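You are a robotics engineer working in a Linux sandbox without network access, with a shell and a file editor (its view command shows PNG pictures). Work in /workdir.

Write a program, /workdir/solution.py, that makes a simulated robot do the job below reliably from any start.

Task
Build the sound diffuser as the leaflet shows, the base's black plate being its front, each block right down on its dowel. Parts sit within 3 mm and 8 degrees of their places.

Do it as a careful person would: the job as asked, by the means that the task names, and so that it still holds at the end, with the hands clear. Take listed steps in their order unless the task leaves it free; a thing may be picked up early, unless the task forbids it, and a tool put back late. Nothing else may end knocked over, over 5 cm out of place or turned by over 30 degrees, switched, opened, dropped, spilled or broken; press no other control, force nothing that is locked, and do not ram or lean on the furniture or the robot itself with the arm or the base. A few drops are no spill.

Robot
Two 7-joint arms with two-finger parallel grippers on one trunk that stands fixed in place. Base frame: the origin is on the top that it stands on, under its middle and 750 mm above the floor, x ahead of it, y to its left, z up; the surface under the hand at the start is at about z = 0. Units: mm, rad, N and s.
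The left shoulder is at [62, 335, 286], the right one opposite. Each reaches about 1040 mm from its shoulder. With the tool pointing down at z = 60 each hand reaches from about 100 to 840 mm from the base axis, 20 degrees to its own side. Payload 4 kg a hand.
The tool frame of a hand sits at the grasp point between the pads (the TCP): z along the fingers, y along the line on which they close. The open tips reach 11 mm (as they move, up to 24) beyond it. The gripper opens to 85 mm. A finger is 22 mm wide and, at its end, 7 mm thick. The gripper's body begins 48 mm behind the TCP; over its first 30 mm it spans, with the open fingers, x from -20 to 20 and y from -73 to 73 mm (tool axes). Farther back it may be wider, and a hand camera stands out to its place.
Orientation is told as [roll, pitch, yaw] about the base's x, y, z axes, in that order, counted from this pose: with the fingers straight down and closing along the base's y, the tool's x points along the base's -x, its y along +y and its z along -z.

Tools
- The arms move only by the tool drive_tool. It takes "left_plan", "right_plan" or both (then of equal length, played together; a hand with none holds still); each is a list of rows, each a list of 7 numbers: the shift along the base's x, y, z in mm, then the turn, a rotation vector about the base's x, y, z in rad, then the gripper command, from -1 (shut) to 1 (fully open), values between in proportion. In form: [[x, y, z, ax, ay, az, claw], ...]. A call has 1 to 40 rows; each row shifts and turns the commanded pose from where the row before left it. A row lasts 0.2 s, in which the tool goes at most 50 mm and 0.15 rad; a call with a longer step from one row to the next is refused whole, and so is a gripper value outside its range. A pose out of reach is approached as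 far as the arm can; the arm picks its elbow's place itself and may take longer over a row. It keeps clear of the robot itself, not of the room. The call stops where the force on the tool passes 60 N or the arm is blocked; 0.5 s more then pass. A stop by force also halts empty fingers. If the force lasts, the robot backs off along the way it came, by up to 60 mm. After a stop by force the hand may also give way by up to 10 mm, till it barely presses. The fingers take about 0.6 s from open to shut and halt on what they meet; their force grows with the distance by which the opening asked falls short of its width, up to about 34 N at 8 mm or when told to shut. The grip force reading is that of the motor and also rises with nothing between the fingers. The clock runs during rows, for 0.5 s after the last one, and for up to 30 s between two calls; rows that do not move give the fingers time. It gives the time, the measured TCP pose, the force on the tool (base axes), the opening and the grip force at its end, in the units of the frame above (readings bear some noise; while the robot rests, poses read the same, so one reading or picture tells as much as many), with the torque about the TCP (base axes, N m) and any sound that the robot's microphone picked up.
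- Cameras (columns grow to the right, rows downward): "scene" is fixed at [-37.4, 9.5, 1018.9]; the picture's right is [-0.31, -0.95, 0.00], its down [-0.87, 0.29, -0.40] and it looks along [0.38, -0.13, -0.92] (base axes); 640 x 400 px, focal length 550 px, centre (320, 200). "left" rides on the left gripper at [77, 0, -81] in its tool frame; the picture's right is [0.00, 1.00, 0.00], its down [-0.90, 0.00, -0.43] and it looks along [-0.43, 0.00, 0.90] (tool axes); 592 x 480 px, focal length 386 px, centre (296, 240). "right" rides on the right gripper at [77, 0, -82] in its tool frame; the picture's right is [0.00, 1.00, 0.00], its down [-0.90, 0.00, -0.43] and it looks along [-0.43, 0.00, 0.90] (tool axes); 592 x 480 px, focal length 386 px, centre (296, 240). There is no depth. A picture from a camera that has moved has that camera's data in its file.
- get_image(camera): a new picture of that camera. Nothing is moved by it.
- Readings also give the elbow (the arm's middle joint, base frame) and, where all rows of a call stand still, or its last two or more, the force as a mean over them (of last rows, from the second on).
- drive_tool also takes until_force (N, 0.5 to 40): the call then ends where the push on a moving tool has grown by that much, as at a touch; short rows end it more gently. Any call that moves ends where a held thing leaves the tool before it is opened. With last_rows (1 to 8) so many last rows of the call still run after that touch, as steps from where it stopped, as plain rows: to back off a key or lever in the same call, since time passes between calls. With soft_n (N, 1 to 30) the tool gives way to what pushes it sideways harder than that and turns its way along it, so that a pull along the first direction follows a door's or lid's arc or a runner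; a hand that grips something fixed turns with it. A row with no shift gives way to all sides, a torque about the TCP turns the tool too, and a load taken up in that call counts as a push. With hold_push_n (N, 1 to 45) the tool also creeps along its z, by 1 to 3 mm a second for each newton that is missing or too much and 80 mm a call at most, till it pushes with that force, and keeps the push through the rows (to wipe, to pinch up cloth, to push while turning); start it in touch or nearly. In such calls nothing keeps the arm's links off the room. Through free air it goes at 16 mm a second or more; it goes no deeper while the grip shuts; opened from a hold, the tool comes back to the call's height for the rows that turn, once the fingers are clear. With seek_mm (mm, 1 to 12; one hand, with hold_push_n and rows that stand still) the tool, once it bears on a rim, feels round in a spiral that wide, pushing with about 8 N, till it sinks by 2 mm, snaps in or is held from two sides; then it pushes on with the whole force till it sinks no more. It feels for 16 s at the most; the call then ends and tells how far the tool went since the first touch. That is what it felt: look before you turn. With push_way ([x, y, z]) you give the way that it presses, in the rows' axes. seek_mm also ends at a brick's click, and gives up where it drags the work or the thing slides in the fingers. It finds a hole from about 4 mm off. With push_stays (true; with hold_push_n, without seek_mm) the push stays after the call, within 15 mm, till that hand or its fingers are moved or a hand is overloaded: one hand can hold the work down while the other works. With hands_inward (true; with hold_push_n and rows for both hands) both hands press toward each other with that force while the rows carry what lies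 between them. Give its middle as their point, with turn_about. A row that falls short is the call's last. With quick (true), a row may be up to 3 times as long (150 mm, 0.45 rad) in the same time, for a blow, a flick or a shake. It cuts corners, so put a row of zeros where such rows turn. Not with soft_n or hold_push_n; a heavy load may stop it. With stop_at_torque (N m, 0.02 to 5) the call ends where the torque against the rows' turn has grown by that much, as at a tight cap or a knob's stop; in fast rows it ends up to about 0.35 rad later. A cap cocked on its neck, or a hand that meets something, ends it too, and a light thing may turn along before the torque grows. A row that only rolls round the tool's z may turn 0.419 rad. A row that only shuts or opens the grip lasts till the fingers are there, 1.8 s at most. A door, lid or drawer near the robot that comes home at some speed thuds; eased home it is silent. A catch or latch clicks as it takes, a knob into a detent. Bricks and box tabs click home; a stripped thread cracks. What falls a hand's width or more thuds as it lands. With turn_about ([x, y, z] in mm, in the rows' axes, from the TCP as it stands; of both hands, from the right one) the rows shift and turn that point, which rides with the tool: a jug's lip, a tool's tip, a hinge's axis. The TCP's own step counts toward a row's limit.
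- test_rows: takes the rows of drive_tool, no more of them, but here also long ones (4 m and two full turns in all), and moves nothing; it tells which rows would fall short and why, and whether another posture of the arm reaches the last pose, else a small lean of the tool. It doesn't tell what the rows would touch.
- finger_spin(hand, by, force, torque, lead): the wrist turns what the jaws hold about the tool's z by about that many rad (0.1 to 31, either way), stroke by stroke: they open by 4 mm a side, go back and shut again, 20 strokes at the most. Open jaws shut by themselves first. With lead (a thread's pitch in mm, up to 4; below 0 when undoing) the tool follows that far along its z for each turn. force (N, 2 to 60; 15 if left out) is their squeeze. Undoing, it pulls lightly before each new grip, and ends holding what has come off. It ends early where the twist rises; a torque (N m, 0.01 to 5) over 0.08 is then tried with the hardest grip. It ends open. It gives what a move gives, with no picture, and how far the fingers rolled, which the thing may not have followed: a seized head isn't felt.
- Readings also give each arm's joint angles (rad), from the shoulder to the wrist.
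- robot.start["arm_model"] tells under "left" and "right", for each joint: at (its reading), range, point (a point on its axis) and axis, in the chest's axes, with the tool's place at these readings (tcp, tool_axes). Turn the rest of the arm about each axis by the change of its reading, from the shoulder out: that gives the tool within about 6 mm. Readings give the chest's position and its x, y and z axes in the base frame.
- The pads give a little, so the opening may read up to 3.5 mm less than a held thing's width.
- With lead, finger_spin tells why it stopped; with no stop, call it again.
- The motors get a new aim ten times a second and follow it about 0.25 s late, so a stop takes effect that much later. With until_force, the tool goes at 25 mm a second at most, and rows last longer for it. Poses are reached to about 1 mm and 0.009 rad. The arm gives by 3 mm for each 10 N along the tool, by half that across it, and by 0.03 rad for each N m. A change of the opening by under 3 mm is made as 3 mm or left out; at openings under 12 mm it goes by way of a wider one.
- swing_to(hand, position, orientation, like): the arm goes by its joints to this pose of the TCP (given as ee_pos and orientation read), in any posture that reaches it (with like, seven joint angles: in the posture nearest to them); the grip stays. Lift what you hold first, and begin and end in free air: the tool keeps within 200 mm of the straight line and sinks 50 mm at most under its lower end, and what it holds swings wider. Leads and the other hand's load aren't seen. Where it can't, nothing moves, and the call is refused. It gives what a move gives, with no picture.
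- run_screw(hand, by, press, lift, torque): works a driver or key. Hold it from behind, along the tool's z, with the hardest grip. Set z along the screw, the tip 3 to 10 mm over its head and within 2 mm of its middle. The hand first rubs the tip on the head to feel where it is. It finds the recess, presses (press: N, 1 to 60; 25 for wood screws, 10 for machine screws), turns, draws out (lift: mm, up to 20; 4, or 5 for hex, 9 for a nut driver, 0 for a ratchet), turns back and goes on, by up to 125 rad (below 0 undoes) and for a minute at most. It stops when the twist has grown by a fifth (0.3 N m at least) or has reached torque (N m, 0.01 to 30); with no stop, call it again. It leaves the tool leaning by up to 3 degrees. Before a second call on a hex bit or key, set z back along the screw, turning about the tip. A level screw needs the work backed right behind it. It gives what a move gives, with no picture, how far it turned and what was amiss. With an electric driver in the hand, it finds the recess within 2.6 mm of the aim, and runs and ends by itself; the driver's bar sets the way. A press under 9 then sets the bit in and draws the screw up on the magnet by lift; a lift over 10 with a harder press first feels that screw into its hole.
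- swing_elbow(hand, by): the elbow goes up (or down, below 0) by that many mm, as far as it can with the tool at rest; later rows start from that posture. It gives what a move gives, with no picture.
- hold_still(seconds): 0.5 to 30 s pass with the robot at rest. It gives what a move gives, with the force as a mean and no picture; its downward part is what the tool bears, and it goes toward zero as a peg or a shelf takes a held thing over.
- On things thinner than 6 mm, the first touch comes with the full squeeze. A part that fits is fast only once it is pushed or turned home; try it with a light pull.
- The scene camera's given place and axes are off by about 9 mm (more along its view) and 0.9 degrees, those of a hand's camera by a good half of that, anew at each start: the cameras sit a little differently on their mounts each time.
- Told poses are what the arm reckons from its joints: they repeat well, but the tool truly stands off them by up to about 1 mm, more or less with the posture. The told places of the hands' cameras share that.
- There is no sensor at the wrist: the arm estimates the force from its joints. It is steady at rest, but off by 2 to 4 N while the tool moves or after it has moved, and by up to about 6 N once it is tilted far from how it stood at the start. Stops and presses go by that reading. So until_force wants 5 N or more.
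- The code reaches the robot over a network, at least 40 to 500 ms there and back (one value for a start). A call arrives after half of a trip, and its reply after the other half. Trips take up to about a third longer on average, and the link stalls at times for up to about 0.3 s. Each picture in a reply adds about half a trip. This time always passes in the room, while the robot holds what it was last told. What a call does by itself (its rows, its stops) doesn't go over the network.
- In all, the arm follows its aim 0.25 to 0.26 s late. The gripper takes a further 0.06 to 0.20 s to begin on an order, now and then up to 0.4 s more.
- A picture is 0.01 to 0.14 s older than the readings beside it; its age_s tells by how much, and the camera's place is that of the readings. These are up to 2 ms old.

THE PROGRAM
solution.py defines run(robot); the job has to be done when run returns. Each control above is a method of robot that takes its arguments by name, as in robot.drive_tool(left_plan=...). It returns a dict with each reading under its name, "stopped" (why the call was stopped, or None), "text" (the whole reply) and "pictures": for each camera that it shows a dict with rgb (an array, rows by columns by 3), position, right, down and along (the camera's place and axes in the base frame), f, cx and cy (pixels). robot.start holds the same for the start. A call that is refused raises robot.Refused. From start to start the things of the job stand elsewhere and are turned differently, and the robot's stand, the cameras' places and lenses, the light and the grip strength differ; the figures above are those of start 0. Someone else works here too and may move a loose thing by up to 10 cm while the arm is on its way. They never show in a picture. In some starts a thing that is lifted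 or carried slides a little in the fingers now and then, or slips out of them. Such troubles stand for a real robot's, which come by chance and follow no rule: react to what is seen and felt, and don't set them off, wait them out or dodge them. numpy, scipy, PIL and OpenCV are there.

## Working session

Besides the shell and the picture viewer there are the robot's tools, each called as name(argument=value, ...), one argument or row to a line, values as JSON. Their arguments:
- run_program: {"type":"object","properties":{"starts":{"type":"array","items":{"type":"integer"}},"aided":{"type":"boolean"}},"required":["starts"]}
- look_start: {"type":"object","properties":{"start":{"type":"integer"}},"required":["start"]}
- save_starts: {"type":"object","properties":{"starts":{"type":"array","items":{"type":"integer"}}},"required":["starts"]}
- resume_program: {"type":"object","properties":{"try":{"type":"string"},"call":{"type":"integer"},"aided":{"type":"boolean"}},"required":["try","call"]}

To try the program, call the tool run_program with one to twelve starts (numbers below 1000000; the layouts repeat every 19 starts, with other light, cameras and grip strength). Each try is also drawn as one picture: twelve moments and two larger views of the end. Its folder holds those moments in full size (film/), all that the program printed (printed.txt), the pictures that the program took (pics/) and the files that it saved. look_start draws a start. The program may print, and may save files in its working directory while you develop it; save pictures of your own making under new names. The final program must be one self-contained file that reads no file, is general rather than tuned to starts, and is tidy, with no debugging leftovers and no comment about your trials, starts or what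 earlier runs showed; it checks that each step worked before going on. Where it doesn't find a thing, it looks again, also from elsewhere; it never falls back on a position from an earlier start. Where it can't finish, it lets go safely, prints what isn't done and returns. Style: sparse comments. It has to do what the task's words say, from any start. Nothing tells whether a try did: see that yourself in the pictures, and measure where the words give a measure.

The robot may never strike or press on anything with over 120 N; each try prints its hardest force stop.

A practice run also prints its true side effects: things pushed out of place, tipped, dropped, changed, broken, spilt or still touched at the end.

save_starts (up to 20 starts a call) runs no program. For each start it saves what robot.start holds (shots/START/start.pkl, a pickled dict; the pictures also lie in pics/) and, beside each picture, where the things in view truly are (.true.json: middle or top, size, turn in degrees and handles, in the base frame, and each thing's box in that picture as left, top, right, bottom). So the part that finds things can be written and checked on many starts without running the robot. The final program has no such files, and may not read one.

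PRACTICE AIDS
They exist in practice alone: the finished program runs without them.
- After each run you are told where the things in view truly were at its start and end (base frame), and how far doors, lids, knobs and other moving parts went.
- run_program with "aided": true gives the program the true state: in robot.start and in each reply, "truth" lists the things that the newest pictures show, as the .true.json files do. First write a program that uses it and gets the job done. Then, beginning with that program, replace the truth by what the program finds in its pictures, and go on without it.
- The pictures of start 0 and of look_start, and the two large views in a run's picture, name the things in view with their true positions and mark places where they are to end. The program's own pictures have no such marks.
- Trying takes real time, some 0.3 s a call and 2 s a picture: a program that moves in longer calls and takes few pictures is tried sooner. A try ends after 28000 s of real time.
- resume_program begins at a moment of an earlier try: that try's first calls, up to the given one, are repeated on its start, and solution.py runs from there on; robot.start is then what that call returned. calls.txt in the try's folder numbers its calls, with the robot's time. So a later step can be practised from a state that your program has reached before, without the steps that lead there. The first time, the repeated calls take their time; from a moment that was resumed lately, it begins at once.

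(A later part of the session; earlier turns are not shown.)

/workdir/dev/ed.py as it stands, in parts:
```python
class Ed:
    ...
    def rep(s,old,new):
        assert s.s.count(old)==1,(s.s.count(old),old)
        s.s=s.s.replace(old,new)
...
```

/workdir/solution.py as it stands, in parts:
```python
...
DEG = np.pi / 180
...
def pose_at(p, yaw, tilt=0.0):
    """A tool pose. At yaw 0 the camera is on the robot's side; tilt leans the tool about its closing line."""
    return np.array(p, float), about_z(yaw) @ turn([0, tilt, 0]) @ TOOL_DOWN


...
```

```bash
cd /workdir; ls; grep -n "itertools.product((320" -B12 -A30 dev/p3_job.py; cat dev/final.py; cat dev/ed.py
```

```text
dev
pics
runs
shots
solution.py
start0
126-            if len(sights) >= 3 and max(misses) < 2.0:
127-                self.base = self.flat(base)
128-                return views
129-        raise Trouble("the base was not found")
130-
131-    @staticmethod
132-    def flat(base):
133-        return base.at([*base.p[:2], BASE_HALF[2]], about_z(base.yaw))
134-
135-    def read_plan(self):
136-        """Reads the leaflet from two places, which also tells where it stands."""
137-        readings = []
138:        for z, y in itertools.product((320, 280), (-150, -50, -100, -180, 0)):
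139-            view = self.look_from(self.left, pose_at([400, y, z], 0.0))
140-            plan, quad = read_leaflet(view) or (None, None)
141-            for earlier_plan, earlier_view, earlier_quad in readings:
142-                if plan == earlier_plan:
143-                    self.plan, self.leaflet = plan, leaflet_body([earlier_view, view], [earlier_quad, quad])
144-                    note("leaflet", self.leaflet.world([0, -120, 100]), self.leaflet.R[:, 2], self.leaflet.R[:, 1])
145-                    return
146-            if plan:
147-                readings.append((plan, view, quad))
148-        raise Trouble("the leaflet could not be read")
149-
150-    def track_base(self, views, held=()):
151-        """Refits the base, or finds it anew where it has been moved; tells whether it is seen."""
152-        def refit(base, reach=3.0):
153-            return joint_fit(views, base, spread_of(2, 0.4, 0.05, 1), [*self.seats(base), *self.loose, *held], reach)
154-
155-        base, support = refit(self.base)
156-        note("track base", base, support)
157-        if support < 0.75:
158-            found = [self.flat(sight[0]) for sight in (find_base(view, held) for view in views) if sight]
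159-            fits = [refit(base) for base in found if pinned(views, base, [*self.seats(base), *held])]
160-            base, support = max([refit(self.base, 5.0), *fits], key=lambda fit: fit[1])
161-            note("base found", base, support)
162-        if support >= 0.75:
163-            self.base = self.flat(base)
164-        return support >= 0.75
165-
166-    def drop_moved(self, views, blocks, least):
167-        """Strikes off those blocks that the pictures do not show where they were; tells whether there are any."""
168-        count = len(self.loose)
import ast,re
s=''.join(open('/workdir/dev/'+n).read() for n in('p1_vision.py','p2_arms.py','p3_job.py'))
s=s.replace('def note(*words):\n    pass\n\n\n','')
L=s.split('\n'); kill=set()
for n in ast.walk(ast.parse(s)):
    if isinstance(n,ast.Expr) and isinstance(n.value,ast.Call) and getattr(n.value.func,'id','')=='note':
        kill|=set(range(n.lineno-1,n.end_lineno))
s='\n'.join(l for i,l in enumerate(L) if i not in kill).rstrip()+'\n'
ast.parse(s); assert 'note(' not in s
open('/workdir/solution.py','w').write(s)
print(len(s.split('\n')),'lines; longest',max(map(len,s.split('\n'))))
class Ed:
    def __init__(s,n): s.n='/workdir/dev/'+n; s.s=open(s.n).read()
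    def __enter__(s): return s
    def __exit__(s,t,*a):
        if t is None: open(s.n,'w').write(s.s)
    def rep(s,old,new):
        assert s.s.count(old)==1,(s.s.count(old),old)
        s.s=s.s.replace(old,new)
    def span(s,a,b,new):
        i=s.s.index(a); j=s.s.index(b,i) if b else len(s.s)
        s.s=s.s[:i]+new+s.s[j:]
```

```bash
cd /workdir/dev; python - <<'E'
from ed import Ed
with Ed('p3_job.py') as e:
    e.rep('itertools.product((320, 280), (-150, -50, -100, -180, 0))','itertools.product((320, 280), (-190, -100, -230, -140, -40, 20))')
    e.rep('pose_at([400, y, z], 0.0))\n            plan, quad','pose_at([400, y, z], 0.0, -12 * DEG))\n            plan, quad')
E
cd ..; python dev/final.py; cat solution.py | sed -n 1,520p
```

```text
1518 lines; longest 120
"""Builds the sound diffuser: reads the leaflet, then sets each block down on its dowel."""
import collections
import contextlib
import functools
import itertools

import cv2
import numpy as np
from scipy.spatial.transform import Rotation

DEG = np.pi / 180
UP = np.array([0.0, 0.0, 1.0])
TOOL_DOWN = np.diag([-1.0, 1.0, -1.0])

# The parts, in mm. The base's x runs from its front to its back.
HEIGHTS = {"white": 32.0, "yellow": 56.0, "red": 80.0, "blue": 104.0}
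SIDE, PITCH, ROWS, COLUMNS = 38.0, 40.0, 3, 4
BASE_HALF = np.array([74.0, 94.0, 17.0])
FLOOR_Z, RIM_Z, DOWEL_Z, TRAY_Z, TRAY_RIM_Z = 28.0, 34.0, 42.0, 4.0, 12.0
CELLS = list(itertools.product(range(ROWS), range(COLUMNS)))
GRID_STEP = 4
TABLE = np.mgrid[110:430:GRID_STEP, -400:401:GRID_STEP, 0:1][..., 0].transpose(1, 2, 0).astype(float)

RNG = np.random.default_rng(0)


class Trouble(Exception):
    pass


# ---------------------------------------------------------------- geometry

def turn(vector):
    return Rotation.from_rotvec(vector).as_matrix()


def turn_of(matrix):
    return Rotation.from_matrix(matrix).as_rotvec()


def about_z(angle):
    return turn([0, 0, angle])


def norm(v):
    return np.linalg.norm(v, axis=-1)


def unit(v):
    return v / np.maximum(norm(v), 1e-9)[..., None]


def wrap(angle, period=2 * np.pi):
    return (angle + period / 2) % period - period / 2


def ray_hits(origin, target, half):
    """Whether lines from origin to target cross a box; both are in the box's own axes."""
    way = target - origin
    way = np.where(np.abs(way) < 1e-9, 1e-9, way)
    a, b = (-half - origin) / way, (half - origin) / way
    enter, leave = np.minimum(a, b).max(-1), np.maximum(a, b).min(-1)
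    return (enter < leave) & (enter < 1) & (leave > 0)


def skin(half, step):
    """Points all over a box's surface."""
    axes = [np.linspace(-h, h, int(np.ceil(2 * h / step)) + 1) for h in half]
    grid = np.stack(np.meshgrid(*axes), -1).reshape(-1, 3)
    return grid[(np.abs(grid) > np.asarray(half) - 1e-6).any(1)]


class Body:
    """A box with its middle p, axes R and half sizes."""

    def __init__(self, p, R, half, colour=None):
        self.p, self.R, self.half = np.array(p, float), np.array(R, float), np.array(half, float)
        self.colour = colour

    def at(self, p, R):
        return Body(p, R, self.half, self.colour)

    def world(self, points):
        return self.p + np.asarray(points) @ self.R.T

    def local(self, points):
        return (points - self.p) @ self.R

    def corners(self):
        return self.world(skin(self.half, 1e6))

    def distance(self, points):
        beyond = np.abs(self.local(points)) - self.half
        return norm(np.maximum(beyond, 0)) + np.minimum(beyond.max(-1), 0)

    @property
    def top(self):
        return self.p[2] + np.abs(self.R[2]) @ self.half

    @property
    def bottom(self):
        return 2 * self.p[2] - self.top

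    @property
    def yaw(self):
        return np.arctan2(self.R[1, 0], self.R[0, 0])

    @property
    def lean(self):
        return np.arccos(min(1.0, abs(self.R[2, 2])))


def block_half(colour):
    return np.array([SIDE, SIDE, HEIGHTS[colour]]) / 2


def seat(base, cell, colour):
    """The block as it sits on its dowel. Row 0 is the back one, column 0 the left one."""
    x, y = (1 - cell[0]) * PITCH, (1.5 - cell[1]) * PITCH
    z = FLOOR_Z + HEIGHTS[colour] / 2 - BASE_HALF[2]
    return Body(base.world([x, y, z]), base.R, block_half(colour), colour)


def tip_reach(width):
    """How far the finger tips stand beyond the TCP at this opening."""
    return np.sqrt(57.0 ** 2 - (width / 2 - 5.9) ** 2) - 32.7


def finger_parts(width):
    """Boxes (low corner, high corner) round both fingers, in the tool's axes."""
    tip, w = tip_reach(width), width / 2
    one = [((-11, w, tip - 38), (11, w + 8, tip)),
           ((-13, w + 6, tip - 50), (13, w + 15, tip - 19)),
           ((-20, w - 6, tip - 58), (20, w + 24, tip - 43)),
           ((-20, 0, -100), (20, max(63, w + 31), tip - 57))]
    return [(np.multiply(lo, (1, s, 1)), np.multiply(hi, (1, s, 1))) for lo, hi in one for s in (-1, 1)]


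def bodies_of(parts, p, R):
    return [Body(p + R @ (np.add(lo, hi) / 2), R, np.abs(np.subtract(hi, lo)) / 2) for lo, hi in parts]


# ---------------------------------------------------------------- pictures

class Lens:
    """What is known of one hand camera: how it sits off its told place, and how the table looks to it."""

    def __init__(self):
        self.mount = np.zeros(6)
        self.table = None


def rise(value, low, high):
    return np.clip((value - low) / (high - low), 0, 1)


class View:
    def __init__(self, picture, lens, tool, width):
        rgb = picture["rgb"].astype(np.float32)
        self.sharp = np.sqrt(cv2.GaussianBlur(rgb, (0, 0), 0.7) + 12) * 22
        self.size = np.array(rgb.shape[1::-1])
        self.f, self.centre = picture["f"], np.array([picture["cx"], picture["cy"]]) - 0.5
        self.told_p = np.array(picture["position"], float)
        axes = np.array([picture["right"], picture["down"], picture["along"]]).T
        self.told_R = Rotation.from_matrix(axes).as_matrix()
        self.lens, self.tool = lens, tool
        self.fingers = bodies_of(finger_parts(width), *tool)
        self.free = ~self.cover(self.fingers, 2.0)
        self.sort_colours(np.log(cv2.GaussianBlur(rgb, (0, 0), 1.2) + 4))

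    def sort_colours(self, log):
        """Rates each pixel for each colour, against the table's colour so that the cast drops out."""
        tone = np.dstack([log[..., 0] - log[..., 1], log[..., 2] - log[..., 1], log[..., 1]])
        if self.lens.table is None:
            middle = TABLE[10:-7:3, ::3]
            some = sample(tone, self.project(middle))[self.sees(middle)]
            some = some[some[:, 0] <= np.median(some[:, 0])]
            alike = norm(some[:, None, :2] - some[:, :2]) < 0.035
            self.lens.table = np.median(some[alike[alike.sum(1).argmax()]], 0)
        some, table = tone[::4, ::4][self.free[::4, ::4]], self.lens.table
        near = norm(some[:, :2] - table[:2]) < 0.05
        if near.mean() > 0.04:
            table = np.median(some[near], 0)
        self.tone = (tone - table).astype(np.float32)
        r, b, light = self.tone.transpose(2, 0, 1)
        # Overexposure hides how warm a colour is, and whether it is wood or white.
        full_red, full_green, _ = rise(log, np.log(240), np.log(252)).transpose(2, 0, 1)
        r = r + full_red * np.maximum(0.26 - r, 0)
        red = rise(r + 0.45 * b, 0.3, 0.42) * rise(r, 0.36, 0.48)
        warm = rise(r, 0.07, 0.13) * (1 - red)
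        yellow = rise(-b - 0.15 * np.maximum(0.3 - light, 0), 0.26, 0.38)
        pale = rise(b - 0.3 * r, -0.11, -0.05)
        grey = rise(b - r, -0.06, 0.0) * rise(-light, -0.35, -0.1)
        self.shade = {
            "red": red,
            "blue": rise(b - r, 0.2, 0.32) * rise(b, 0.18, 0.28),
            "yellow": warm * yellow * rise(r, 0.18, 0.26),
            "wood": warm * (1 - yellow) * np.maximum(1 - pale, full_green) * rise(light, -0.9, -0.6),
            "white": warm * pale * (1 - grey) * rise(light, -0.8, -0.5) * rise(-r, -0.36, -0.28),
        }

    @property
    def p(self):
        return self.told_p + self.told_R @ self.lens.mount[:3]

    @property
    def R(self):
        return self.told_R @ turn(self.lens.mount[3:])

    def project(self, points):
        q = (points - self.p) @ self.R
        return self.centre + self.f * q[..., :2] / np.maximum(q[..., 2:], 1.0)

    def on_level(self, pixels, z):
        ray = np.c_[(pixels - self.centre) / self.f, np.ones(len(pixels))] @ self.R.T
        return self.p + ray * ((z - self.p[2]) / np.minimum(ray[:, 2], -0.05))[:, None]

    def cover(self, bodies, grow=0.0):
        mask = np.zeros(self.size[::-1], np.uint8)
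        for body in bodies:
            outline = np.clip(self.project(body.world(skin(body.half + grow, 1e6))), -5000, 5000)
            cv2.fillConvexPoly(mask, cv2.convexHull(np.round(outline).astype(np.int32)), 1)
        return mask > 0

    def sees(self, points, others=(), grow=1.0):
        pixels = self.project(points)
        seen = ((pixels > 3) & (pixels < self.size - 4)).all(-1)
        for body in [*self.fingers, *others]:
            seen &= ~ray_hits(body.local(self.p), body.local(points), body.half + grow)
        return seen


def sample(image, pixels):
    rows = pixels.astype(np.float32).reshape(len(pixels), -1, 2)
    return cv2.remap(image, rows, None, cv2.INTER_LINEAR).reshape(pixels.shape[:-1] + image.shape[2:])


# ---------------------------------------------------------------- rough poses from colours

def colour_maps(view, colour, others):
    """Evidence from -1 to 1 that a pixel lies within, and outside, a thing of this colour."""
    mine = view.shade[colour]
    blocks = sum(view.shade[c] for c in HEIGHTS if c not in (colour, "white"))
    blocks = blocks + view.shade["white"] * view.cover([o for o in others if o.colour == "white"], 2)
    known = view.free & ~view.cover([o for o in others if o.colour == colour], 1.5)
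    within = np.minimum(2 * mine - 1 + blocks, 1) * known
    outside = (1 - 2 * mine) * known
    return [cv2.GaussianBlur(m.astype(np.float32), (0, 0), 1.5) for m in (within, outside)]


def colour_search(views, body, p, R, spread, others, rounds):
    """Improves a crowd of poses until the box's outline matches the colour."""
    maps = [colour_maps(view, body.colour, others) for view in views]
    step = body.half.min() * 1.3 if body.colour != "wood" else 35
    inner = skin(body.half - 2.5, step)
    outer = skin(body.half + 2.5, step * 0.8)
    outer = outer[(np.abs(outer) > body.half + 2.4).sum(1) > 1]
    for k in range(rounds + 1):
        score = np.zeros(len(p))
        Rt = R.transpose(0, 2, 1)
        inner_points, outer_points = p[:, None] + inner @ Rt, p[:, None] + outer @ Rt
        for view, (within, outside) in zip(views, maps):
            ring = ~ray_hits((view.p - p)[:, None] @ R, outer, body.half + 1)
            clear = (sample(outside, view.project(outer_points)) * ring).sum(1) / np.maximum(ring.sum(1), 1)
            filled = sample(within, view.project(inner_points)).mean(1)
            score += np.where(filled > 0, filled * (1 + clear) / 2, filled)
        best = np.argsort(-score)[:12]
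        if k == rounds:
            return body.at(p[best[0]], R[best[0]]), score[best[0]]
        parents = np.repeat(best, 25)
        nudge = RNG.normal(size=(len(parents), 6)) * spread * 0.6 ** k
        nudge[::25] = 0
        p, R = p[parents] + nudge[:, :3], turn(nudge[:, 3:]) @ R[parents]


# ---------------------------------------------------------------- exact poses from edges

def edge_points(start, end, face_a, face_b, depth_a, depth_b):
    """Rows of: point, direction, the normals of both faces that meet there, and their depths."""
    start, end = np.array(start, float), np.array(end, float)
    count = max(1, int(norm(end - start) / 4.5) - 1)
    return [np.r_[start + (end - start) * (i + 1) / (count + 1), unit(end - start), face_a, face_b, depth_a, depth_b]
            for i in range(count)]


def block_edges(half):
    rows, eye = [], np.eye(3)
    for along, a, b in ((0, 1, 2), (1, 2, 0), (2, 0, 1)):
        for sa, sb in itertools.product((-1, 1), repeat=2):
            middle = (eye[a] * sa + eye[b] * sb) * (half - 0.15)
            rows += edge_points(middle - eye[along] * half, middle + eye[along] * half,
                                eye[a] * sa, eye[b] * sb, 2 * half[b], 2 * half[a])
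    return np.array(rows)


def base_edges():
    x, y, z = BASE_HALF
    ix, iy, plate = x - 11.7, y - 11.7, 45.0
    rows = edge_points((x, -y, z), (x, y, z), UP, (1, 0, 0), 12, 34)
    rows += edge_points((ix, -iy, z), (ix, iy, z), UP, (-1, 0, 0), 12, 6)
    rows += edge_points((-x - 1.6, -plate, z + 1), (-x - 1.6, plate, z + 1), UP, (-1, 0, 0), 12, 30)
    rows += edge_points((-x + 10.8, -plate, z + 1), (-x + 10.8, plate, z + 1), UP, (1, 0, 0), 12, 1)
    for s in (-1, 1):
        rows += edge_points((-x, s * y, z), (x, s * y, z), UP, (0, s, 0), 12, 34)
        rows += edge_points((-ix, s * iy, z), (ix, s * iy, z), UP, (0, -s, 0), 12, 6)
        rows += edge_points((-x, s * plate, z), (-x, s * y, z), UP, (-1, 0, 0), 12, 34)
        rows += edge_points((-ix, s * plate, z), (-ix, s * iy, z), UP, (1, 0, 0), 12, 6)
    return np.array(rows)


MOUNT_SPREAD, ARM_SPREAD, GAMMA = np.array([4, 4, 7, 0.006, 0.006, 0.006]), 0.6, 2.2
EDGES = {"wood": base_edges(), **{colour: block_edges(block_half(colour)) for colour in HEIGHTS}}


class Marks:
    """Where one view shows a body's edges, looked for within reach (mm) of where they are expected."""

    def __init__(self, view, body, others, reach):
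        edges = EDGES[body.colour]
        eye = body.local(view.p) - edges[:, :3]
        scale = view.f / norm(eye)
        facing = np.stack([(unit(eye) * normals).sum(1) for normals in (edges[:, 6:9], edges[:, 9:12])])
        widths = facing * edges[:, 12:].T * scale
        keep = (widths.max(0) > 1) & view.sees(body.world(edges[:, :3]), others, 1.5)
        self.view, self.points = view, edges[keep, :3]
        self.weight = np.where(((widths > 0.3) & (widths < 4)).any(0), 0.25, 1.0)[keep]
        self.pixels, self.normal, self.strength = np.zeros((0, 2)), np.zeros((0, 2)), np.zeros(0)
        if keep.any():
            self.look(body, edges[keep, 3:6], np.maximum(reach * scale[keep], 1.5))

    def look(self, body, direction, reach):
        pixels = self.view.project(body.world(self.points))
        along = unit(self.view.project(body.world(self.points + direction)) - pixels)
        self.normal = along[:, ::-1] * [1, -1]
        steps = np.arange(-np.ceil(reach.max()) - 2, np.ceil(reach.max()) + 2.1, 0.5)
        grid = (pixels[:, None, None] + steps[:, None, None] * self.normal[:, None, None]
                + np.linspace(-3, 3, 5)[:, None] * along[:, None, None])
        profile = sample(self.view.sharp, np.clip(grid, 0, self.view.size - 1)).mean(2)
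        if reach.max() < 3.5:  # Blur leaves an edge in its place only in linear light.
            level = profile.mean(1, keepdims=True)
            profile = level * (profile / level) ** (2 * GAMMA) / (2 * GAMMA)
        slope, steps = norm(profile[:, 3:] - profile[:, :-3]) / 1.5, (steps[3:] + steps[:-3]) / 2
        before, here, after = slope[:, :-2], slope[:, 1:-1], slope[:, 2:]
        off = steps[1:-1] / reach[:, None]
        merit = np.sqrt(here) * np.exp(-0.6 * off ** 2) * ((here >= before) & (here > after) & (np.abs(off) < 1.2))
        pick = np.arange(len(pixels)), merit.argmax(1)
        shift = 0.25 * (before - after)[pick] / np.minimum((before - 2 * here + after)[pick], -1e-6)
        self.pixels = pixels + (steps[1:-1][pick[1]] + np.clip(shift, -0.25, 0.25))[:, None] * self.normal
        self.strength = here[pick] * (merit[pick] > 0)

    def misses(self, body):
        return ((self.pixels - self.view.project(body.world(self.points))) * self.normal).sum(1)


def solve(marks, body, start, spread, axes, tolerance, lens=None):
    """Robust least squares for the body's pose, held near start by spread; with a lens, for its mount too."""
    spread = np.maximum(np.r_[spread, MOUNT_SPREAD * bool(lens)], 1e-9)
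    for _ in range(5):
        gone = np.r_[(body.p - start.p) @ axes, turn_of(body.R @ start.R.T) @ axes, lens.mount if lens else np.zeros(6)]
        matrix, vector = np.eye(12), -gone / spread
        for m in marks:
            view, points, misses = m.view, body.world(m.points), m.misses(body)
            q = (points - view.p) @ view.R
            slope = np.c_[m.normal, -(m.normal * q[:, :2]).sum(1) / q[:, 2]] * view.f / q[:, 2:]
            pull = slope @ view.R.T
            rows = np.c_[pull @ axes, np.cross(points - body.p, pull) @ axes, -slope, np.cross(slope, q)] * spread
            weights = m.weight * rise(m.strength, 1.0, 6.0) / (1 + (misses / tolerance) ** 2) ** 2
            weighted = rows.T * weights
            if lens:  # The arm's own error shifts each view a little.
                slack = pull.T * weights
                weighted -= weighted @ pull @ np.linalg.solve(slack @ pull + np.eye(3) / ARM_SPREAD ** 2, slack)
            matrix, vector = matrix + weighted @ rows, vector + weighted @ misses
        step = np.linalg.solve(matrix, vector) * spread
        body = body.at(body.p + axes @ step[:3], turn(axes @ step[3:6]) @ body.R)
        if lens:
            lens.mount += step[6:]
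    return body


def edge_fit(views, body, spread, others, axes=np.eye(3), reach=3.0):
    """The body's pose fitted to its edges, and the share of them that the pictures bear out."""
    start = body
    for k, tolerance in enumerate((6.0, 3.0, 1.8, 1.2)):
        marks = [Marks(view, body, others, reach * 0.6 ** k) for view in views]
        body = solve(marks, body, start, spread, axes, tolerance)
    met = np.concatenate([(np.abs(m.misses(body)) < 1.2) & (m.strength > 2.0) for m in marks])
    weight = np.concatenate([m.weight for m in marks])
    return body, (met * weight).sum() / max(weight.sum(), 12), marks


def colour_share(views, body, others):
    """The share of the body's visible surface that shows its colour; glare makes the pale ones look like wood."""
    points = skin(body.half, 6.0)
    points = points[(np.abs(points) > body.half - 1).sum(1) == 1]
    normals = np.sign(points) * (np.abs(points) > body.half - 1)
    found = total = 0.0
    for view in views:
        facing = np.maximum((unit(body.local(view.p) - points) * normals).sum(1), 0)
        facing *= view.sees(body.world(points), others)
        shade = view.shade[body.colour] + view.shade["wood"] * (body.colour in ("white", "yellow")) / 2
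        found += facing @ sample(shade, view.project(body.world(points))[None])[0]
        total += facing.sum()
    return found / max(total, 5.0)


def spread_of(shift=0.0, height=0.0, lean=0.0, yaw=0.0):
    return np.array([shift, shift, height, lean * DEG, lean * DEG, yaw * DEG])


# ---------------------------------------------------------------- finding things

IN_HAND = np.array([3.0, 0.8, 3.0, 0.3 * DEG, 4 * DEG, 0.3 * DEG])


def patches(view, colour, others, least):
    """Pixels of each patch of this colour that no known thing explains; least is an area in mm2."""
    mask = (view.shade[colour] > 0.5) & view.free & ~view.cover([o for o in others if o.colour == colour], 3)
    mask = cv2.morphologyEx(mask.astype(np.uint8), cv2.MORPH_OPEN, np.ones((5, 5), np.uint8))
    _, labels, stats, middles = cv2.connectedComponentsWithStats(mask)
    for i in 1 + np.argsort(norm(middles[1:] - view.centre)):
        middle = view.on_level(middles[i:i + 1], 40)[0]
        area = stats[i, cv2.CC_STAT_AREA] * (((middle - view.p) @ view.R[:, 2]) / view.f) ** 2
        printed = any(o.colour == "paper" and o.distance(middle) < 0 for o in others)
        if area > least and 40 < middle[0] < 720 and abs(middle[1]) < 640 and not printed:
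            yield np.argwhere(labels == i)[:, ::-1], area


def find_base(view, others=()):
    """The base as one view shows it, with the marks of its edges."""
    for pixels, _ in sorted(patches(view, "wood", [], 1200), key=lambda patch: -patch[1])[:3]:
        p = view.on_level(pixels[RNG.integers(len(pixels), size=1500)], RIM_Z)
        p += (p.mean(0) - p) * RNG.uniform(0, 1, (len(p), 1)) + RNG.normal(size=p.shape) * [15, 15, 0]
        p[:, 2] = BASE_HALF[2]
        R = turn(RNG.uniform(0, np.pi, (len(p), 1)) * UP)
        shape = Body(p[0], R[0], BASE_HALF, "wood")
        rough, _ = colour_search([view], shape, p, R, spread_of(10, 5, 0, 8), others, rounds=6)
        plates = [rough.world([[s * 69, y, BASE_HALF[2]] for y in range(-36, 37, 8)]) for s in (-1, 1)]
        dark = [(sample(view.tone, view.project(q)[None])[0, :, 2] < -0.4) & view.sees(q) for q in plates]
        if max(dark[0].mean(), dark[1].mean()) < 0.4:
            continue
        if dark[1].mean() > dark[0].mean():
            rough.R = about_z(np.pi) @ rough.R
        base, support, marks = edge_fit([view], rough, spread_of(5, 6, 0.7, 3), others, reach=5)
        if support > 0.65 and len(marks[0].points) > 60:
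            return base, marks[0]
    return None


def pinned(views, base, others):
    """Whether the views show edges of the base that run both ways."""
    edges = EDGES["wood"]
    seen = np.any([view.sees(base.world(edges[:, :3]), others) for view in views], 0)
    return np.abs(edges[seen, 3:5]).sum(0).min() > 10


def joint_fit(views, body, spread, others, reach=3.0):
    """The body refitted and the share of its edges that show, allowing the views to disagree a little."""
    body, support, marks = edge_fit(views, body, spread, others, reach=reach)
    if len(views) > 1:
        alone = [edge_fit([view], body, spread_of(1.5, 0.5, 0.1, 1), others)[1] for view in views]
        support = max(support, np.average(alone, weights=[m.weight.sum() + 0.01 for m in marks]))
    return body, support


def borne_out(views, body, spread, others, reach=3.0):
    """The body refitted, and how well edges and colour agree with it, from 0 to 1."""
    body, support = joint_fit(views, body, spread, others, reach)
    return body, support * min(1.0, colour_share(views, body, others) / 0.55)


def resting_poses(view, pixels, shape, supports, upright):
    """A crowd of poses in which a block could rest behind these pixels."""
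    count = 500 if upright else 4000
    tipped = RNG.choice([0, np.pi / 2], count) + RNG.normal(size=count) * RNG.choice([0, 0, 0.5], count)
    rolled = RNG.uniform(0, np.pi / 2, count) * RNG.choice([0, 0, 0, 1], count)
    R = turn(RNG.uniform(0, 2 * np.pi, (count, 1)) * UP)
    if not upright:
        R = R @ turn(tipped[:, None] * [1, 0, 0]) @ turn(rolled[:, None] * UP)
    spots = pixels[RNG.integers(len(pixels), size=count)].astype(float)
    spots += (pixels.mean(0) - spots) * RNG.uniform(0, 0 if upright else 1, (count, 1))
    return view.on_level(spots, RNG.choice(supports, count) + np.abs(R[:, 2]) @ shape.half), R


def settled(views, block, spread, others):
    """The best edge fit of a block; one that is nearly a cube is tried all three ways round."""
    ways = [np.eye(3)] + ([np.roll(np.eye(3), k, 1) for k in (1, 2)] if abs(2 * block.half[2] - SIDE) < 10 else [])
    fits = [borne_out(views, block.at(block.p, block.R @ way), spread, others, reach=4) for way in ways]
    return max(fits, key=lambda fit: fit[1])


def find_blocks(views, colour, others, upright):
    """Blocks of this colour, one by one, apart from the known things."""
    known, shape = list(others), Body(np.zeros(3), np.eye(3), block_half(colour), colour)
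    rough = spread_of(4, 1, 0, 12) if upright else spread_of(5, 5, 10, 12)
    fine = spread_of(3, 1, 0.3, 6) if upright else spread_of(3, 3, 4, 5)
    for view in views:
        tried = []
        for _ in range(8):
            fresh = [pixels for pixels, area in patches(view, colour, known, 750 if upright else 450)
                     if area < 30000 and not any(np.array_equal(pixels[0], t) for t in tried)]
            if not fresh:
                break
            place = view.on_level(fresh[0].mean(0)[None], 40)[0]
            props = [] if upright else [0, *(max(o.top, DOWEL_Z) for o in known if o.distance(place) < 45)]
            p, R = resting_poses(view, fresh[0], shape, [TRAY_Z, *props], upright)
            near = [v for v in views if v.sees(p[:40]).mean() > 0.5] or [view]
            block, score = colour_search(near, shape, p, R, rough, known, rounds=5 if upright else 8)
            block, merit = settled(near, block, fine, known) if score > 0.3 else (block, 0)
            apart = all(other.distance(block.p) > 7 for other in known)
            if apart and merit > (0.85 if upright else 0.6) and -6 < block.bottom < (11 if upright else 140):
                known.append(block)
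                yield block
            else:
                tried.append(fresh[0][0])


def find_held(view, guess, others):
    """The block between the fingers, which may have slid or swung there, and the share of its edges that show."""
    p, R = view.tool
    pads, fits = p + 12 * R[:, 2], []
```

run_program(
  starts=[19004,19005,19006,19007,19010,19011,19012,19016,19017,19018],
)

```text
start 19004: the program ran to its end; ended at 580 s after 433 calls; force stops 0; side effects: none; picture: runs/035_start19004/film.png
truly, at the start (base frame, mm): diffuser base middle [267.0, -118.0, 21.0], turned -92.0 degrees; yellow block middle [239.0, 245.0, 32.0], turned -88.0 degrees; blue block middle [381.0, 245.0, 56.0], turned -90.0 degrees; white block middle [202.0, -295.0, 20.0], turned -85.0 degrees; red block middle [310.0, 245.0, 44.0], turned -87.0 degrees; white block middle [239.0, 173.0, 20.0], turned -89.0 degrees; red block middle [272.0, -286.0, 44.0], turned -84.0 degrees; blue block middle [343.0, -277.0, 56.0], turned -86.0 degrees; yellow block middle [211.0, -366.0, 32.0], turned -81.0 degrees; blue block middle [381.0, 173.0, 56.0], turned -90.0 degrees; yellow block middle [281.0, -358.0, 32.0], turned -85.0 degrees; red block middle [310.0, 173.0, 44.0], turned -87.0 degrees; white block middle [352.0, -349.0, 20.0], turned -82.0 degrees; purple lead middle [334.0, -541.0, 4.0]; white lead middle [335.0, -481.0, 4.0]; orange lead middle [334.0, -601.0, 4.0]
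truly, at the end (base frame, mm): diffuser base middle [267.0, -118.0, 21.0], turned -92.0 degrees; yellow block middle [266.0, -178.0, 56.0], turned -92.0 degrees; blue block middle [228.0, -97.0, 80.0], turned -92.0 degrees; white block middle [227.0, -137.0, 44.0], turned 178.0 degrees; red block middle [226.0, -177.0, 68.0], turned -92.0 degrees; white block middle [270.0, -58.0, 44.0], turned -91.0 degrees; red block middle [307.0, -139.0, 68.0], turned -1.0 degrees; blue block middle [310.0, -59.0, 80.0], turned -92.0 degrees; yellow block middle [308.0, -99.0, 56.0], turned -92.0 degrees; blue block middle [267.0, -138.0, 80.0], turned 178.0 degrees; yellow block middle [230.0, -56.0, 56.0], turned -92.0 degrees; red block middle [269.0, -97.0, 68.0], turned -92.0 degrees; white block middle [306.0, -179.0, 44.0], turned -2.0 degrees; white lead middle [335.0, -481.0, 4.0]; yellow lead middle [334.0, 449.0, 4.0]; purple lead middle [334.0, -541.0, 4.0]

start 19005: the program ran to its end; ended at 646 s after 429 calls; force stops 0; side effects: none; picture: runs/035_start19005/film.png
truly, at the start (base frame, mm): diffuser base middle [204.0, -119.0, 21.0], turned -89.0 degrees; yellow block middle [189.0, 245.0, 32.0], turned -88.0 degrees; blue block middle [331.0, 245.0, 56.0], turned -90.0 degrees; white block middle [174.0, -295.0, 20.0], turned -86.0 degrees; red block middle [260.0, 245.0, 44.0], turned -87.0 degrees; white block middle [189.0, 173.0, 20.0], turned -89.0 degrees; red block middle [244.0, -287.0, 44.0], turned -85.0 degrees; blue block middle [315.0, -279.0, 56.0], turned -87.0 degrees; yellow block middle [182.0, -366.0, 32.0], turned -82.0 degrees; blue block middle [331.0, 173.0, 56.0], turned -90.0 degrees; yellow block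 middle [252.0, -359.0, 32.0], turned -86.0 degrees; red block middle [260.0, 173.0, 44.0], turned -87.0 degrees; white block middle [323.0, -351.0, 20.0], turned -83.0 degrees; leaflet middle [527.0, -109.0, 133.0], turned -98.0 degrees; white lead middle [285.0, -481.0, 4.0]; purple lead middle [284.0, -541.0, 4.0]
truly, at the end (base frame, mm): diffuser base middle [204.0, -119.0, 21.0], turned -90.0 degrees; yellow block middle [205.0, -179.0, 56.0], turned -90.0 degrees; blue block middle [164.0, -99.0, 80.0], turned -89.0 degrees; white block middle [165.0, -140.0, 44.0], turned -180.0 degrees; red block middle [205.0, -99.0, 68.0], turned -89.0 degrees; white block middle [204.0, -60.0, 44.0], turned -89.0 degrees; red block middle [166.0, -180.0, 68.0], turned -89.0 degrees; blue block middle [244.0, -59.0, 80.0], turned -90.0 degrees; yellow block middle [165.0, -60.0, 56.0], turned 1.0 degrees; blue block middle [205.0, -140.0, 80.0], turned -180.0 degrees; yellow block middle [244.0, -99.0, 56.0], turned -89.0 degrees; red block middle [245.0, -139.0, 68.0], turned 0.0 degrees; white block middle [246.0, -179.0, 44.0], turned 0.0 degrees; white lead middle [285.0, -481.0, 4.0]; yellow lead middle [284.0, 449.0, 4.0]; purple lead middle [284.0, -541.0, 4.0]

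start 19006: the program ran to its end; ended at 591 s after 443 calls; force stops 0; side effects: none; picture: runs/035_start19006/film.png
truly, at the start (base frame, mm): diffuser base middle [282.0, -113.0, 21.0], turned -98.0 degrees; yellow block middle [239.0, 245.0, 32.0], turned -88.0 degrees; blue block middle [381.0, 245.0, 56.0], turned -90.0 degrees; white block middle [246.0, -291.0, 20.0], turned -90.0 degrees; red block middle [310.0, 245.0, 44.0], turned -87.0 degrees; white block middle [239.0, 173.0, 20.0], turned -89.0 degrees; red block middle [317.0, -289.0, 44.0], turned -89.0 degrees; blue block middle [388.0, -286.0, 56.0], turned -91.0 degrees; yellow block middle [249.0, -363.0, 32.0], turned -86.0 degrees; blue block middle [381.0, 173.0, 56.0], turned -90.0 degrees; yellow block middle [320.0, -361.0, 32.0], turned -90.0 degrees; red block middle [310.0, 173.0, 44.0], turned -87.0 degrees; white block middle [391.0, -358.0, 20.0], turned -87.0 degrees; leaflet middle [597.0, -92.0, 133.0], turned -95.0 degrees; white lead middle [335.0, -481.0, 4.0]; purple lead middle [334.0, -541.0, 4.0]
truly, at the end (base frame, mm): diffuser base middle [282.0, -113.0, 21.0], turned -98.0 degrees; yellow block middle [274.0, -173.0, 56.0], turned -99.0 degrees; blue block middle [280.0, -133.0, 80.0], turned 172.0 degrees; white block middle [241.0, -127.0, 44.0], turned -99.0 degrees; red block middle [234.0, -167.0, 68.0], turned -98.0 degrees; white block middle [292.0, -54.0, 44.0], turned -98.0 degrees; red block middle [319.0, -139.0, 68.0], turned 172.0 degrees; blue block middle [246.0, -88.0, 80.0], turned -99.0 degrees; yellow block middle [252.0, -48.0, 56.0], turned -8.0 degrees; blue block middle [331.0, -60.0, 80.0], turned -98.0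 degrees; yellow block middle [325.0, -100.0, 56.0], turned -8.0 degrees; red block middle [286.0, -93.0, 68.0], turned -98.0 degrees; white block middle [314.0, -178.0, 44.0], turned -9.0 degrees; white lead middle [335.0, -481.0, 4.0]; yellow lead middle [334.0, 449.0, 4.0]; purple lead middle [334.0, -541.0, 4.0]

start 19007: the program ran to its end; ended at 568 s after 439 calls; force stops 0; side effects: none; picture: runs/035_start19007/film.png
truly, at the start (base frame, mm): diffuser base middle [256.0, -110.0, 21.0], turned -97.0 degrees; yellow block middle [239.0, 245.0, 32.0], turned -88.0 degrees; blue block middle [381.0, 245.0, 56.0], turned -90.0 degrees; white block middle [211.0, -278.0, 20.0], turned -99.0 degrees; red block middle [310.0, 245.0, 44.0], turned -87.0 degrees; white block middle [239.0, 173.0, 20.0], turned -89.0 degrees; red block middle [281.0, -287.0, 44.0], turned -98.0 degrees; blue block middle [352.0, -297.0, 56.0], turned -100.0 degrees; yellow block middle [202.0, -350.0, 32.0], turned -95.0 degrees; blue block middle [381.0, 173.0, 56.0], turned -90.0 degrees; yellow block middle [272.0, -359.0, 32.0], turned -99.0 degrees; red block middle [310.0, 173.0, 44.0], turned -87.0 degrees; white block middle [342.0, -368.0, 20.0], turned -96.0 degrees; leaflet middle [585.0, -115.0, 133.0], turned -85.0 degrees; purple lead middle [334.0, -541.0, 4.0]; white lead middle [335.0, -481.0, 4.0]
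truly, at the end (base frame, mm): diffuser base middle [256.0, -110.0, 21.0], turned -97.0 degrees; yellow block middle [250.0, -169.0, 56.0], turned -96.0 degrees; blue block middle [254.0, -130.0, 80.0], turned 173.0 degrees; white block middle [215.0, -125.0, 44.0], turned -97.0 degrees; red block middle [210.0, -165.0, 68.0], turned -96.0 degrees; white block middle [264.0, -50.0, 44.0], turned -96.0 degrees; red block middle [294.0, -134.0, 68.0], turned 173.0 degrees; blue block middle [220.0, -86.0, 80.0], turned -97.0 degrees; yellow block middle [299.0, -95.0, 56.0], turned -97.0 degrees; blue block middle [304.0, -54.0, 80.0], turned -97.0 degrees; yellow block middle [224.0, -46.0, 56.0], turned -7.0 degrees; red block middle [260.0, -90.0, 68.0], turned -97.0 degrees; white block middle [290.0, -174.0, 44.0], turned -6.0 degrees; white lead middle [335.0, -481.0, 4.0]; yellow lead middle [334.0, 449.0, 4.0]; purple lead middle [334.0, -541.0, 4.0]

start 19010: the program ran to its end; ended at 569 s after 447 calls; force stops 0; side effects: none; picture: runs/035_start19010/film.png
truly, at the start (base frame, mm): diffuser base middle [258.0, -108.0, 21.0], turned -112.0 degrees; yellow block middle [173.0, 242.0, 32.0], turned -88.0 degrees; blue block middle [315.0, 242.0, 56.0], turned -90.0 degrees; white block middle [189.0, -285.0, 20.0], turned -92.0 degrees; red block middle [244.0, 242.0, 44.0], turned -87.0 degrees; white block middle [174.0, 170.0, 20.0], turned -89.0 degrees; red block middle [260.0, -285.0, 44.0], turned -91.0 degrees; blue block middle [331.0, -285.0, 56.0], turned -93.0 degrees; yellow block middle [189.0, -357.0, 32.0], turned -88.0 degrees; blue block middle [316.0, 170.0, 56.0], turned -90.0 degrees; yellow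 block middle [260.0, -357.0, 32.0], turned -92.0 degrees; red block middle [245.0, 170.0, 44.0], turned -87.0 degrees; white block middle [331.0, -357.0, 20.0], turned -89.0 degrees; leaflet middle [525.0, -64.0, 133.0], turned -80.0 degrees; purple lead middle [284.0, -541.0, 4.0]; orange lead middle [284.0, -601.0, 4.0]
truly, at the end (base frame, mm): diffuser base middle [258.0, -108.0, 21.0], turned -112.0 degrees; yellow block middle [304.0, -104.0, 56.0], turned -112.0 degrees; blue block middle [230.0, -75.0, 80.0], turned -112.0 degrees; white block middle [282.0, -53.0, 44.0], turned -112.0 degrees; red block middle [200.0, -149.0, 68.0], turned -112.0 degrees; white block middle [274.0, -179.0, 44.0], turned -111.0 degrees; red block middle [289.0, -142.0, 68.0], turned -22.0 degrees; blue block middle [252.0, -127.0, 80.0], turned -22.0 degrees; yellow block middle [244.0, -38.0, 56.0], turned -22.0 degrees; blue block middle [318.0, -67.0, 80.0], turned -112.0 degrees; yellow block middle [237.0, -164.0, 56.0], turned -22.0 degrees; red block middle [266.0, -90.0, 68.0], turned -112.0 degrees; white block middle [215.0, -112.0, 44.0], turned 68.0 degrees; white lead middle [285.0, -481.0, 4.0]; purple lead middle [284.0, -541.0, 4.0]; orange lead middle [284.0, -601.0, 4.0]

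start 19011: the program ran to its end; ended at 666 s after 455 calls; force stops 0; side effects: none; picture: runs/035_start19011/film.png
truly, at the start (base frame, mm): diffuser base middle [252.0, -108.0, 21.0], turned -103.0 degrees; yellow block middle [239.0, 245.0, 32.0], turned -88.0 degrees; blue block middle [381.0, 245.0, 56.0], turned -90.0 degrees; white block middle [241.0, -285.0, 20.0], turned -90.0 degrees; red block middle [310.0, 245.0, 44.0], turned -87.0 degrees; white block middle [239.0, 173.0, 20.0], turned -89.0 degrees; red block middle [312.0, -283.0, 44.0], turned -89.0 degrees; blue block middle [383.0, -281.0, 56.0], turned -91.0 degrees; yellow block middle [243.0, -357.0, 32.0], turned -86.0 degrees; blue block middle [381.0, 173.0, 56.0], turned -90.0 degrees; yellow block middle [314.0, -355.0, 32.0], turned -90.0 degrees; red block middle [310.0, 173.0, 44.0], turned -87.0 degrees; white block middle [385.0, -352.0, 20.0], turned -87.0 degrees; leaflet middle [582.0, -44.0, 133.0], turned -95.0 degrees; white lead middle [335.0, -481.0, 4.0]; purple lead middle [334.0, -541.0, 4.0]
truly, at the end (base frame, mm): diffuser base middle [252.0, -108.0, 21.0], turned -103.0 degrees; yellow block middle [297.0, -97.0, 56.0], turned -103.0 degrees; blue block middle [248.0, -128.0, 80.0], turned 167.0 degrees; white block middle [279.0, -176.0, 44.0], turned -103.0 degrees; red block middle [200.0, -158.0, 68.0], turned -103.0 degrees; white block middle [267.0, -50.0, 44.0], turned -103.0 degrees; red block middle [287.0, -137.0, 68.0], turned 167.0 degrees; blue block middle [218.0, -80.0, 80.0], turned -103.0 degrees; yellow block middle [228.0, -41.0, 56.0], turned -13.0 degrees; blue block middle [305.0, -59.0, 80.0], turned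 -104.0 degrees; yellow block middle [239.0, -166.0, 56.0], turned -12.0 degrees; red block middle [258.0, -89.0, 68.0], turned -103.0 degrees; white block middle [210.0, -118.0, 44.0], turned -103.0 degrees; white lead middle [335.0, -481.0, 4.0]; yellow lead middle [334.0, 449.0, 4.0]; purple lead middle [334.0, -541.0, 4.0]

start 19012: the program ran to its end; ended at 603 s after 445 calls; force stops 0; side effects: none; picture: runs/035_start19012/film.png
truly, at the start (base frame, mm): diffuser base middle [282.0, -127.0, 21.0], turned -88.0 degrees; yellow block middle [239.0, 245.0, 32.0], turned -88.0 degrees; blue block middle [381.0, 245.0, 56.0], turned -90.0 degrees; white block middle [226.0, -282.0, 20.0], turned -93.0 degrees; red block middle [310.0, 245.0, 44.0], turned -87.0 degrees; white block middle [239.0, 173.0, 20.0], turned -89.0 degrees; red block middle [297.0, -283.0, 44.0], turned -92.0 degrees; blue block middle [368.0, -285.0, 56.0], turned -94.0 degrees; yellow block middle [224.0, -354.0, 32.0], turned -89.0 degrees; blue block middle [381.0, 173.0, 56.0], turned -90.0 degrees; yellow block middle [295.0, -355.0, 32.0], turned -93.0 degrees; red block middle [310.0, 173.0, 44.0], turned -87.0 degrees; white block middle [366.0, -357.0, 20.0], turned -90.0 degrees; leaflet middle [577.0, -89.0, 133.0], turned -84.0 degrees; purple lead middle [334.0, -541.0, 4.0]; white lead middle [335.0, -481.0, 4.0]
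truly, at the end (base frame, mm): diffuser base middle [282.0, -127.0, 21.0], turned -88.0 degrees; yellow block middle [285.0, -186.0, 56.0], turned -88.0 degrees; blue block middle [242.0, -108.0, 80.0], turned -88.0 degrees; white block middle [244.0, -148.0, 44.0], turned -178.0 degrees; red block middle [245.0, -188.0, 68.0], turned -88.0 degrees; white block middle [281.0, -66.0, 44.0], turned -88.0 degrees; red block middle [324.0, -145.0, 68.0], turned 3.0 degrees; blue block middle [321.0, -65.0, 80.0], turned -88.0 degrees; yellow block middle [323.0, -105.0, 56.0], turned -88.0 degrees; blue block middle [284.0, -146.0, 80.0], turned -87.0 degrees; yellow block middle [241.0, -68.0, 56.0], turned -88.0 degrees; red block middle [282.0, -106.0, 68.0], turned -87.0 degrees; white block middle [325.0, -185.0, 44.0], turned 2.0 degrees; white lead middle [335.0, -481.0, 4.0]; yellow lead middle [334.0, 449.0, 4.0]; purple lead middle [334.0, -541.0, 4.0]

start 19016: the program ran to its end; ended at 847 s after 629 calls; force stops 0; side effects: none; picture: runs/035_start19016/film.png
truly, at the start (base frame, mm): diffuser base middle [264.0, -108.0, 21.0], turned -93.0 degrees; yellow block middle [239.0, 245.0, 32.0], turned -88.0 degrees; blue block middle [381.0, 245.0, 56.0], turned -90.0 degrees; white block middle [229.0, -284.0, 20.0], turned -94.0 degrees; red block middle [310.0, 245.0, 44.0], turned -87.0 degrees; white block middle [239.0, 173.0, 20.0], turned -89.0 degrees; red block middle [300.0, -287.0, 44.0], turned -93.0 degrees; blue block middle [371.0, -289.0, 56.0], turned -95.0 degrees; yellow block middle [226.0, -356.0, 32.0], turned -90.0 degrees; blue block middle [381.0, 173.0, 56.0], turned -90.0 degrees; yellow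 block middle [297.0, -359.0, 32.0], turned -94.0 degrees; red block middle [310.0, 173.0, 44.0], turned -87.0 degrees; white block middle [368.0, -361.0, 20.0], turned -91.0 degrees; purple lead middle [334.0, -541.0, 4.0]; leaflet middle [607.0, -91.0, 133.0], turned -98.0 degrees; orange lead middle [334.0, -601.0, 4.0]
truly, at the end (base frame, mm): diffuser base middle [264.0, -108.0, 21.0], turned -93.0 degrees; yellow block middle [262.0, -167.0, 56.0], turned -93.0 degrees; blue block middle [226.0, -86.0, 80.0], turned -94.0 degrees; white block middle [224.0, -126.0, 44.0], turned -93.0 degrees; red block middle [222.0, -165.0, 68.0], turned -94.0 degrees; white block middle [268.0, -48.0, 44.0], turned -93.0 degrees; red block middle [303.0, -130.0, 68.0], turned -3.0 degrees; blue block middle [264.0, -127.0, 80.0], turned -93.0 degrees; yellow block middle [306.0, -90.0, 56.0], turned -93.0 degrees; blue block middle [308.0, -50.0, 80.0], turned -93.0 degrees; yellow block middle [228.0, -46.0, 56.0], turned -3.0 degrees; red block middle [266.0, -88.0, 68.0], turned -93.0 degrees; white block middle [302.0, -169.0, 44.0], turned -3.0 degrees; white lead middle [335.0, -481.0, 4.0]; purple lead middle [334.0, -541.0, 4.0]; white plug middle [242.0, -501.0, 7.0], turned -90.0 degrees

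start 19017: the program ran to its end; ended at 492 s after 424 calls; force stops 0; side effects: none; picture: runs/035_start19017/film.png
truly, at the start (base frame, mm): diffuser base middle [204.0, -72.0, 21.0], turned -80.0 degrees; yellow block middle [189.0, 295.0, 32.0], turned -88.0 degrees; blue block middle [331.0, 295.0, 56.0], turned -90.0 degrees; white block middle [189.0, -235.0, 20.0], turned -92.0 degrees; red block middle [260.0, 295.0, 44.0], turned -87.0 degrees; red block middle [260.0, -235.0, 44.0], turned -91.0 degrees; blue block middle [331.0, -235.0, 56.0], turned -93.0 degrees; yellow block middle [189.0, -307.0, 32.0], turned -88.0 degrees; blue block middle [331.0, 223.0, 56.0], turned -90.0 degrees; yellow block middle [260.0, -307.0, 32.0], turned -92.0 degrees; red block middle [260.0, 223.0, 44.0], turned -87.0 degrees; white block middle [331.0, -307.0, 20.0], turned -89.0 degrees; leaflet middle [522.0, -32.0, 133.0], turned -92.0 degrees; purple lead middle [284.0, -491.0, 4.0]; white lead middle [285.0, -431.0, 4.0]; orange lead middle [284.0, -551.0, 4.0]
truly, at the end (base frame, mm): diffuser base middle [204.0, -71.0, 21.0], turned -80.0 degrees; yellow block middle [155.0, -19.0, 56.0], turned -80.0 degrees; blue block middle [162.0, -58.0, 80.0], turned -171.0 degrees; white block middle [195.0, -12.0, 44.0], turned -170.0 degrees; red block middle [202.0, -52.0, 68.0], turned -80.0 degrees; white block middle [254.0, -123.0, 44.0], turned -80.0 degrees; red block middle [175.0, -137.0, 68.0], turned -80.0 degrees; blue block middle [208.0, -91.0, 80.0], turned -80.0 degrees; yellow block middle [215.0, -130.0, 56.0], turned -81.0 degrees; blue block middle [234.0, -5.0, 80.0], turned -80.0 degrees; yellow block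 middle [240.0, -45.0, 56.0], turned -80.0 degrees; red block middle [248.0, -84.0, 68.0], turned -169.0 degrees; white block middle [169.0, -98.0, 44.0], turned -80.0 degrees; yellow lead middle [284.0, 499.0, 4.0]; purple lead middle [284.0, -491.0, 4.0]; blue lead middle [284.0, 439.0, 4.0]

start 19018: the program ran to its end; ended at 559 s after 438 calls; force stops 0; side effects: none; picture: runs/035_start19018/film.png
truly, at the start (base frame, mm): diffuser base middle [287.0, -109.0, 21.0], turned -95.0 degrees; yellow block middle [239.0, 245.0, 32.0], turned -88.0 degrees; blue block middle [381.0, 245.0, 56.0], turned -90.0 degrees; white block middle [221.0, -276.0, 20.0], turned -96.0 degrees; red block middle [310.0, 245.0, 44.0], turned -87.0 degrees; white block middle [239.0, 173.0, 20.0], turned -89.0 degrees; red block middle [292.0, -282.0, 44.0], turned -95.0 degrees; blue block middle [363.0, -287.0, 56.0], turned -97.0 degrees; yellow block middle [215.0, -348.0, 32.0], turned -92.0 degrees; blue block middle [381.0, 173.0, 56.0], turned -90.0 degrees; yellow block middle [286.0, -354.0, 32.0], turned -96.0 degrees; red block middle [310.0, 173.0, 44.0], turned -87.0 degrees; white block middle [357.0, -359.0, 20.0], turned -93.0 degrees; leaflet middle [563.0, -58.0, 133.0], turned -88.0 degrees; white lead middle [335.0, -481.0, 4.0]; purple lead middle [334.0, -541.0, 4.0]
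truly, at the end (base frame, mm): diffuser base middle [287.0, -109.0, 21.0], turned -95.0 degrees; yellow block middle [283.0, -169.0, 56.0], turned -95.0 degrees; blue block middle [286.0, -129.0, 80.0], turned 174.0 degrees; white block middle [247.0, -125.0, 44.0], turned -95.0 degrees; red block middle [243.0, -165.0, 68.0], turned -95.0 degrees; white block middle [294.0, -49.0, 44.0], turned -95.0 degrees; red block middle [326.0, -133.0, 68.0], turned 175.0 degrees; blue block middle [250.0, -85.0, 80.0], turned -95.0 degrees; yellow block middle [330.0, -93.0, 56.0], turned -96.0 degrees; blue block middle [333.0, -53.0, 80.0], turned -96.0 degrees; yellow block middle [254.0, -46.0, 56.0], turned -5.0 degrees; red block middle [290.0, -89.0, 68.0], turned -96.0 degrees; white block middle [322.0, -172.0, 44.0], turned -5.0 degrees; white lead middle [335.0, -481.0, 4.0]; yellow lead middle [334.0, 449.0, 4.0]; purple lead middle [334.0, -541.0, 4.0]
```

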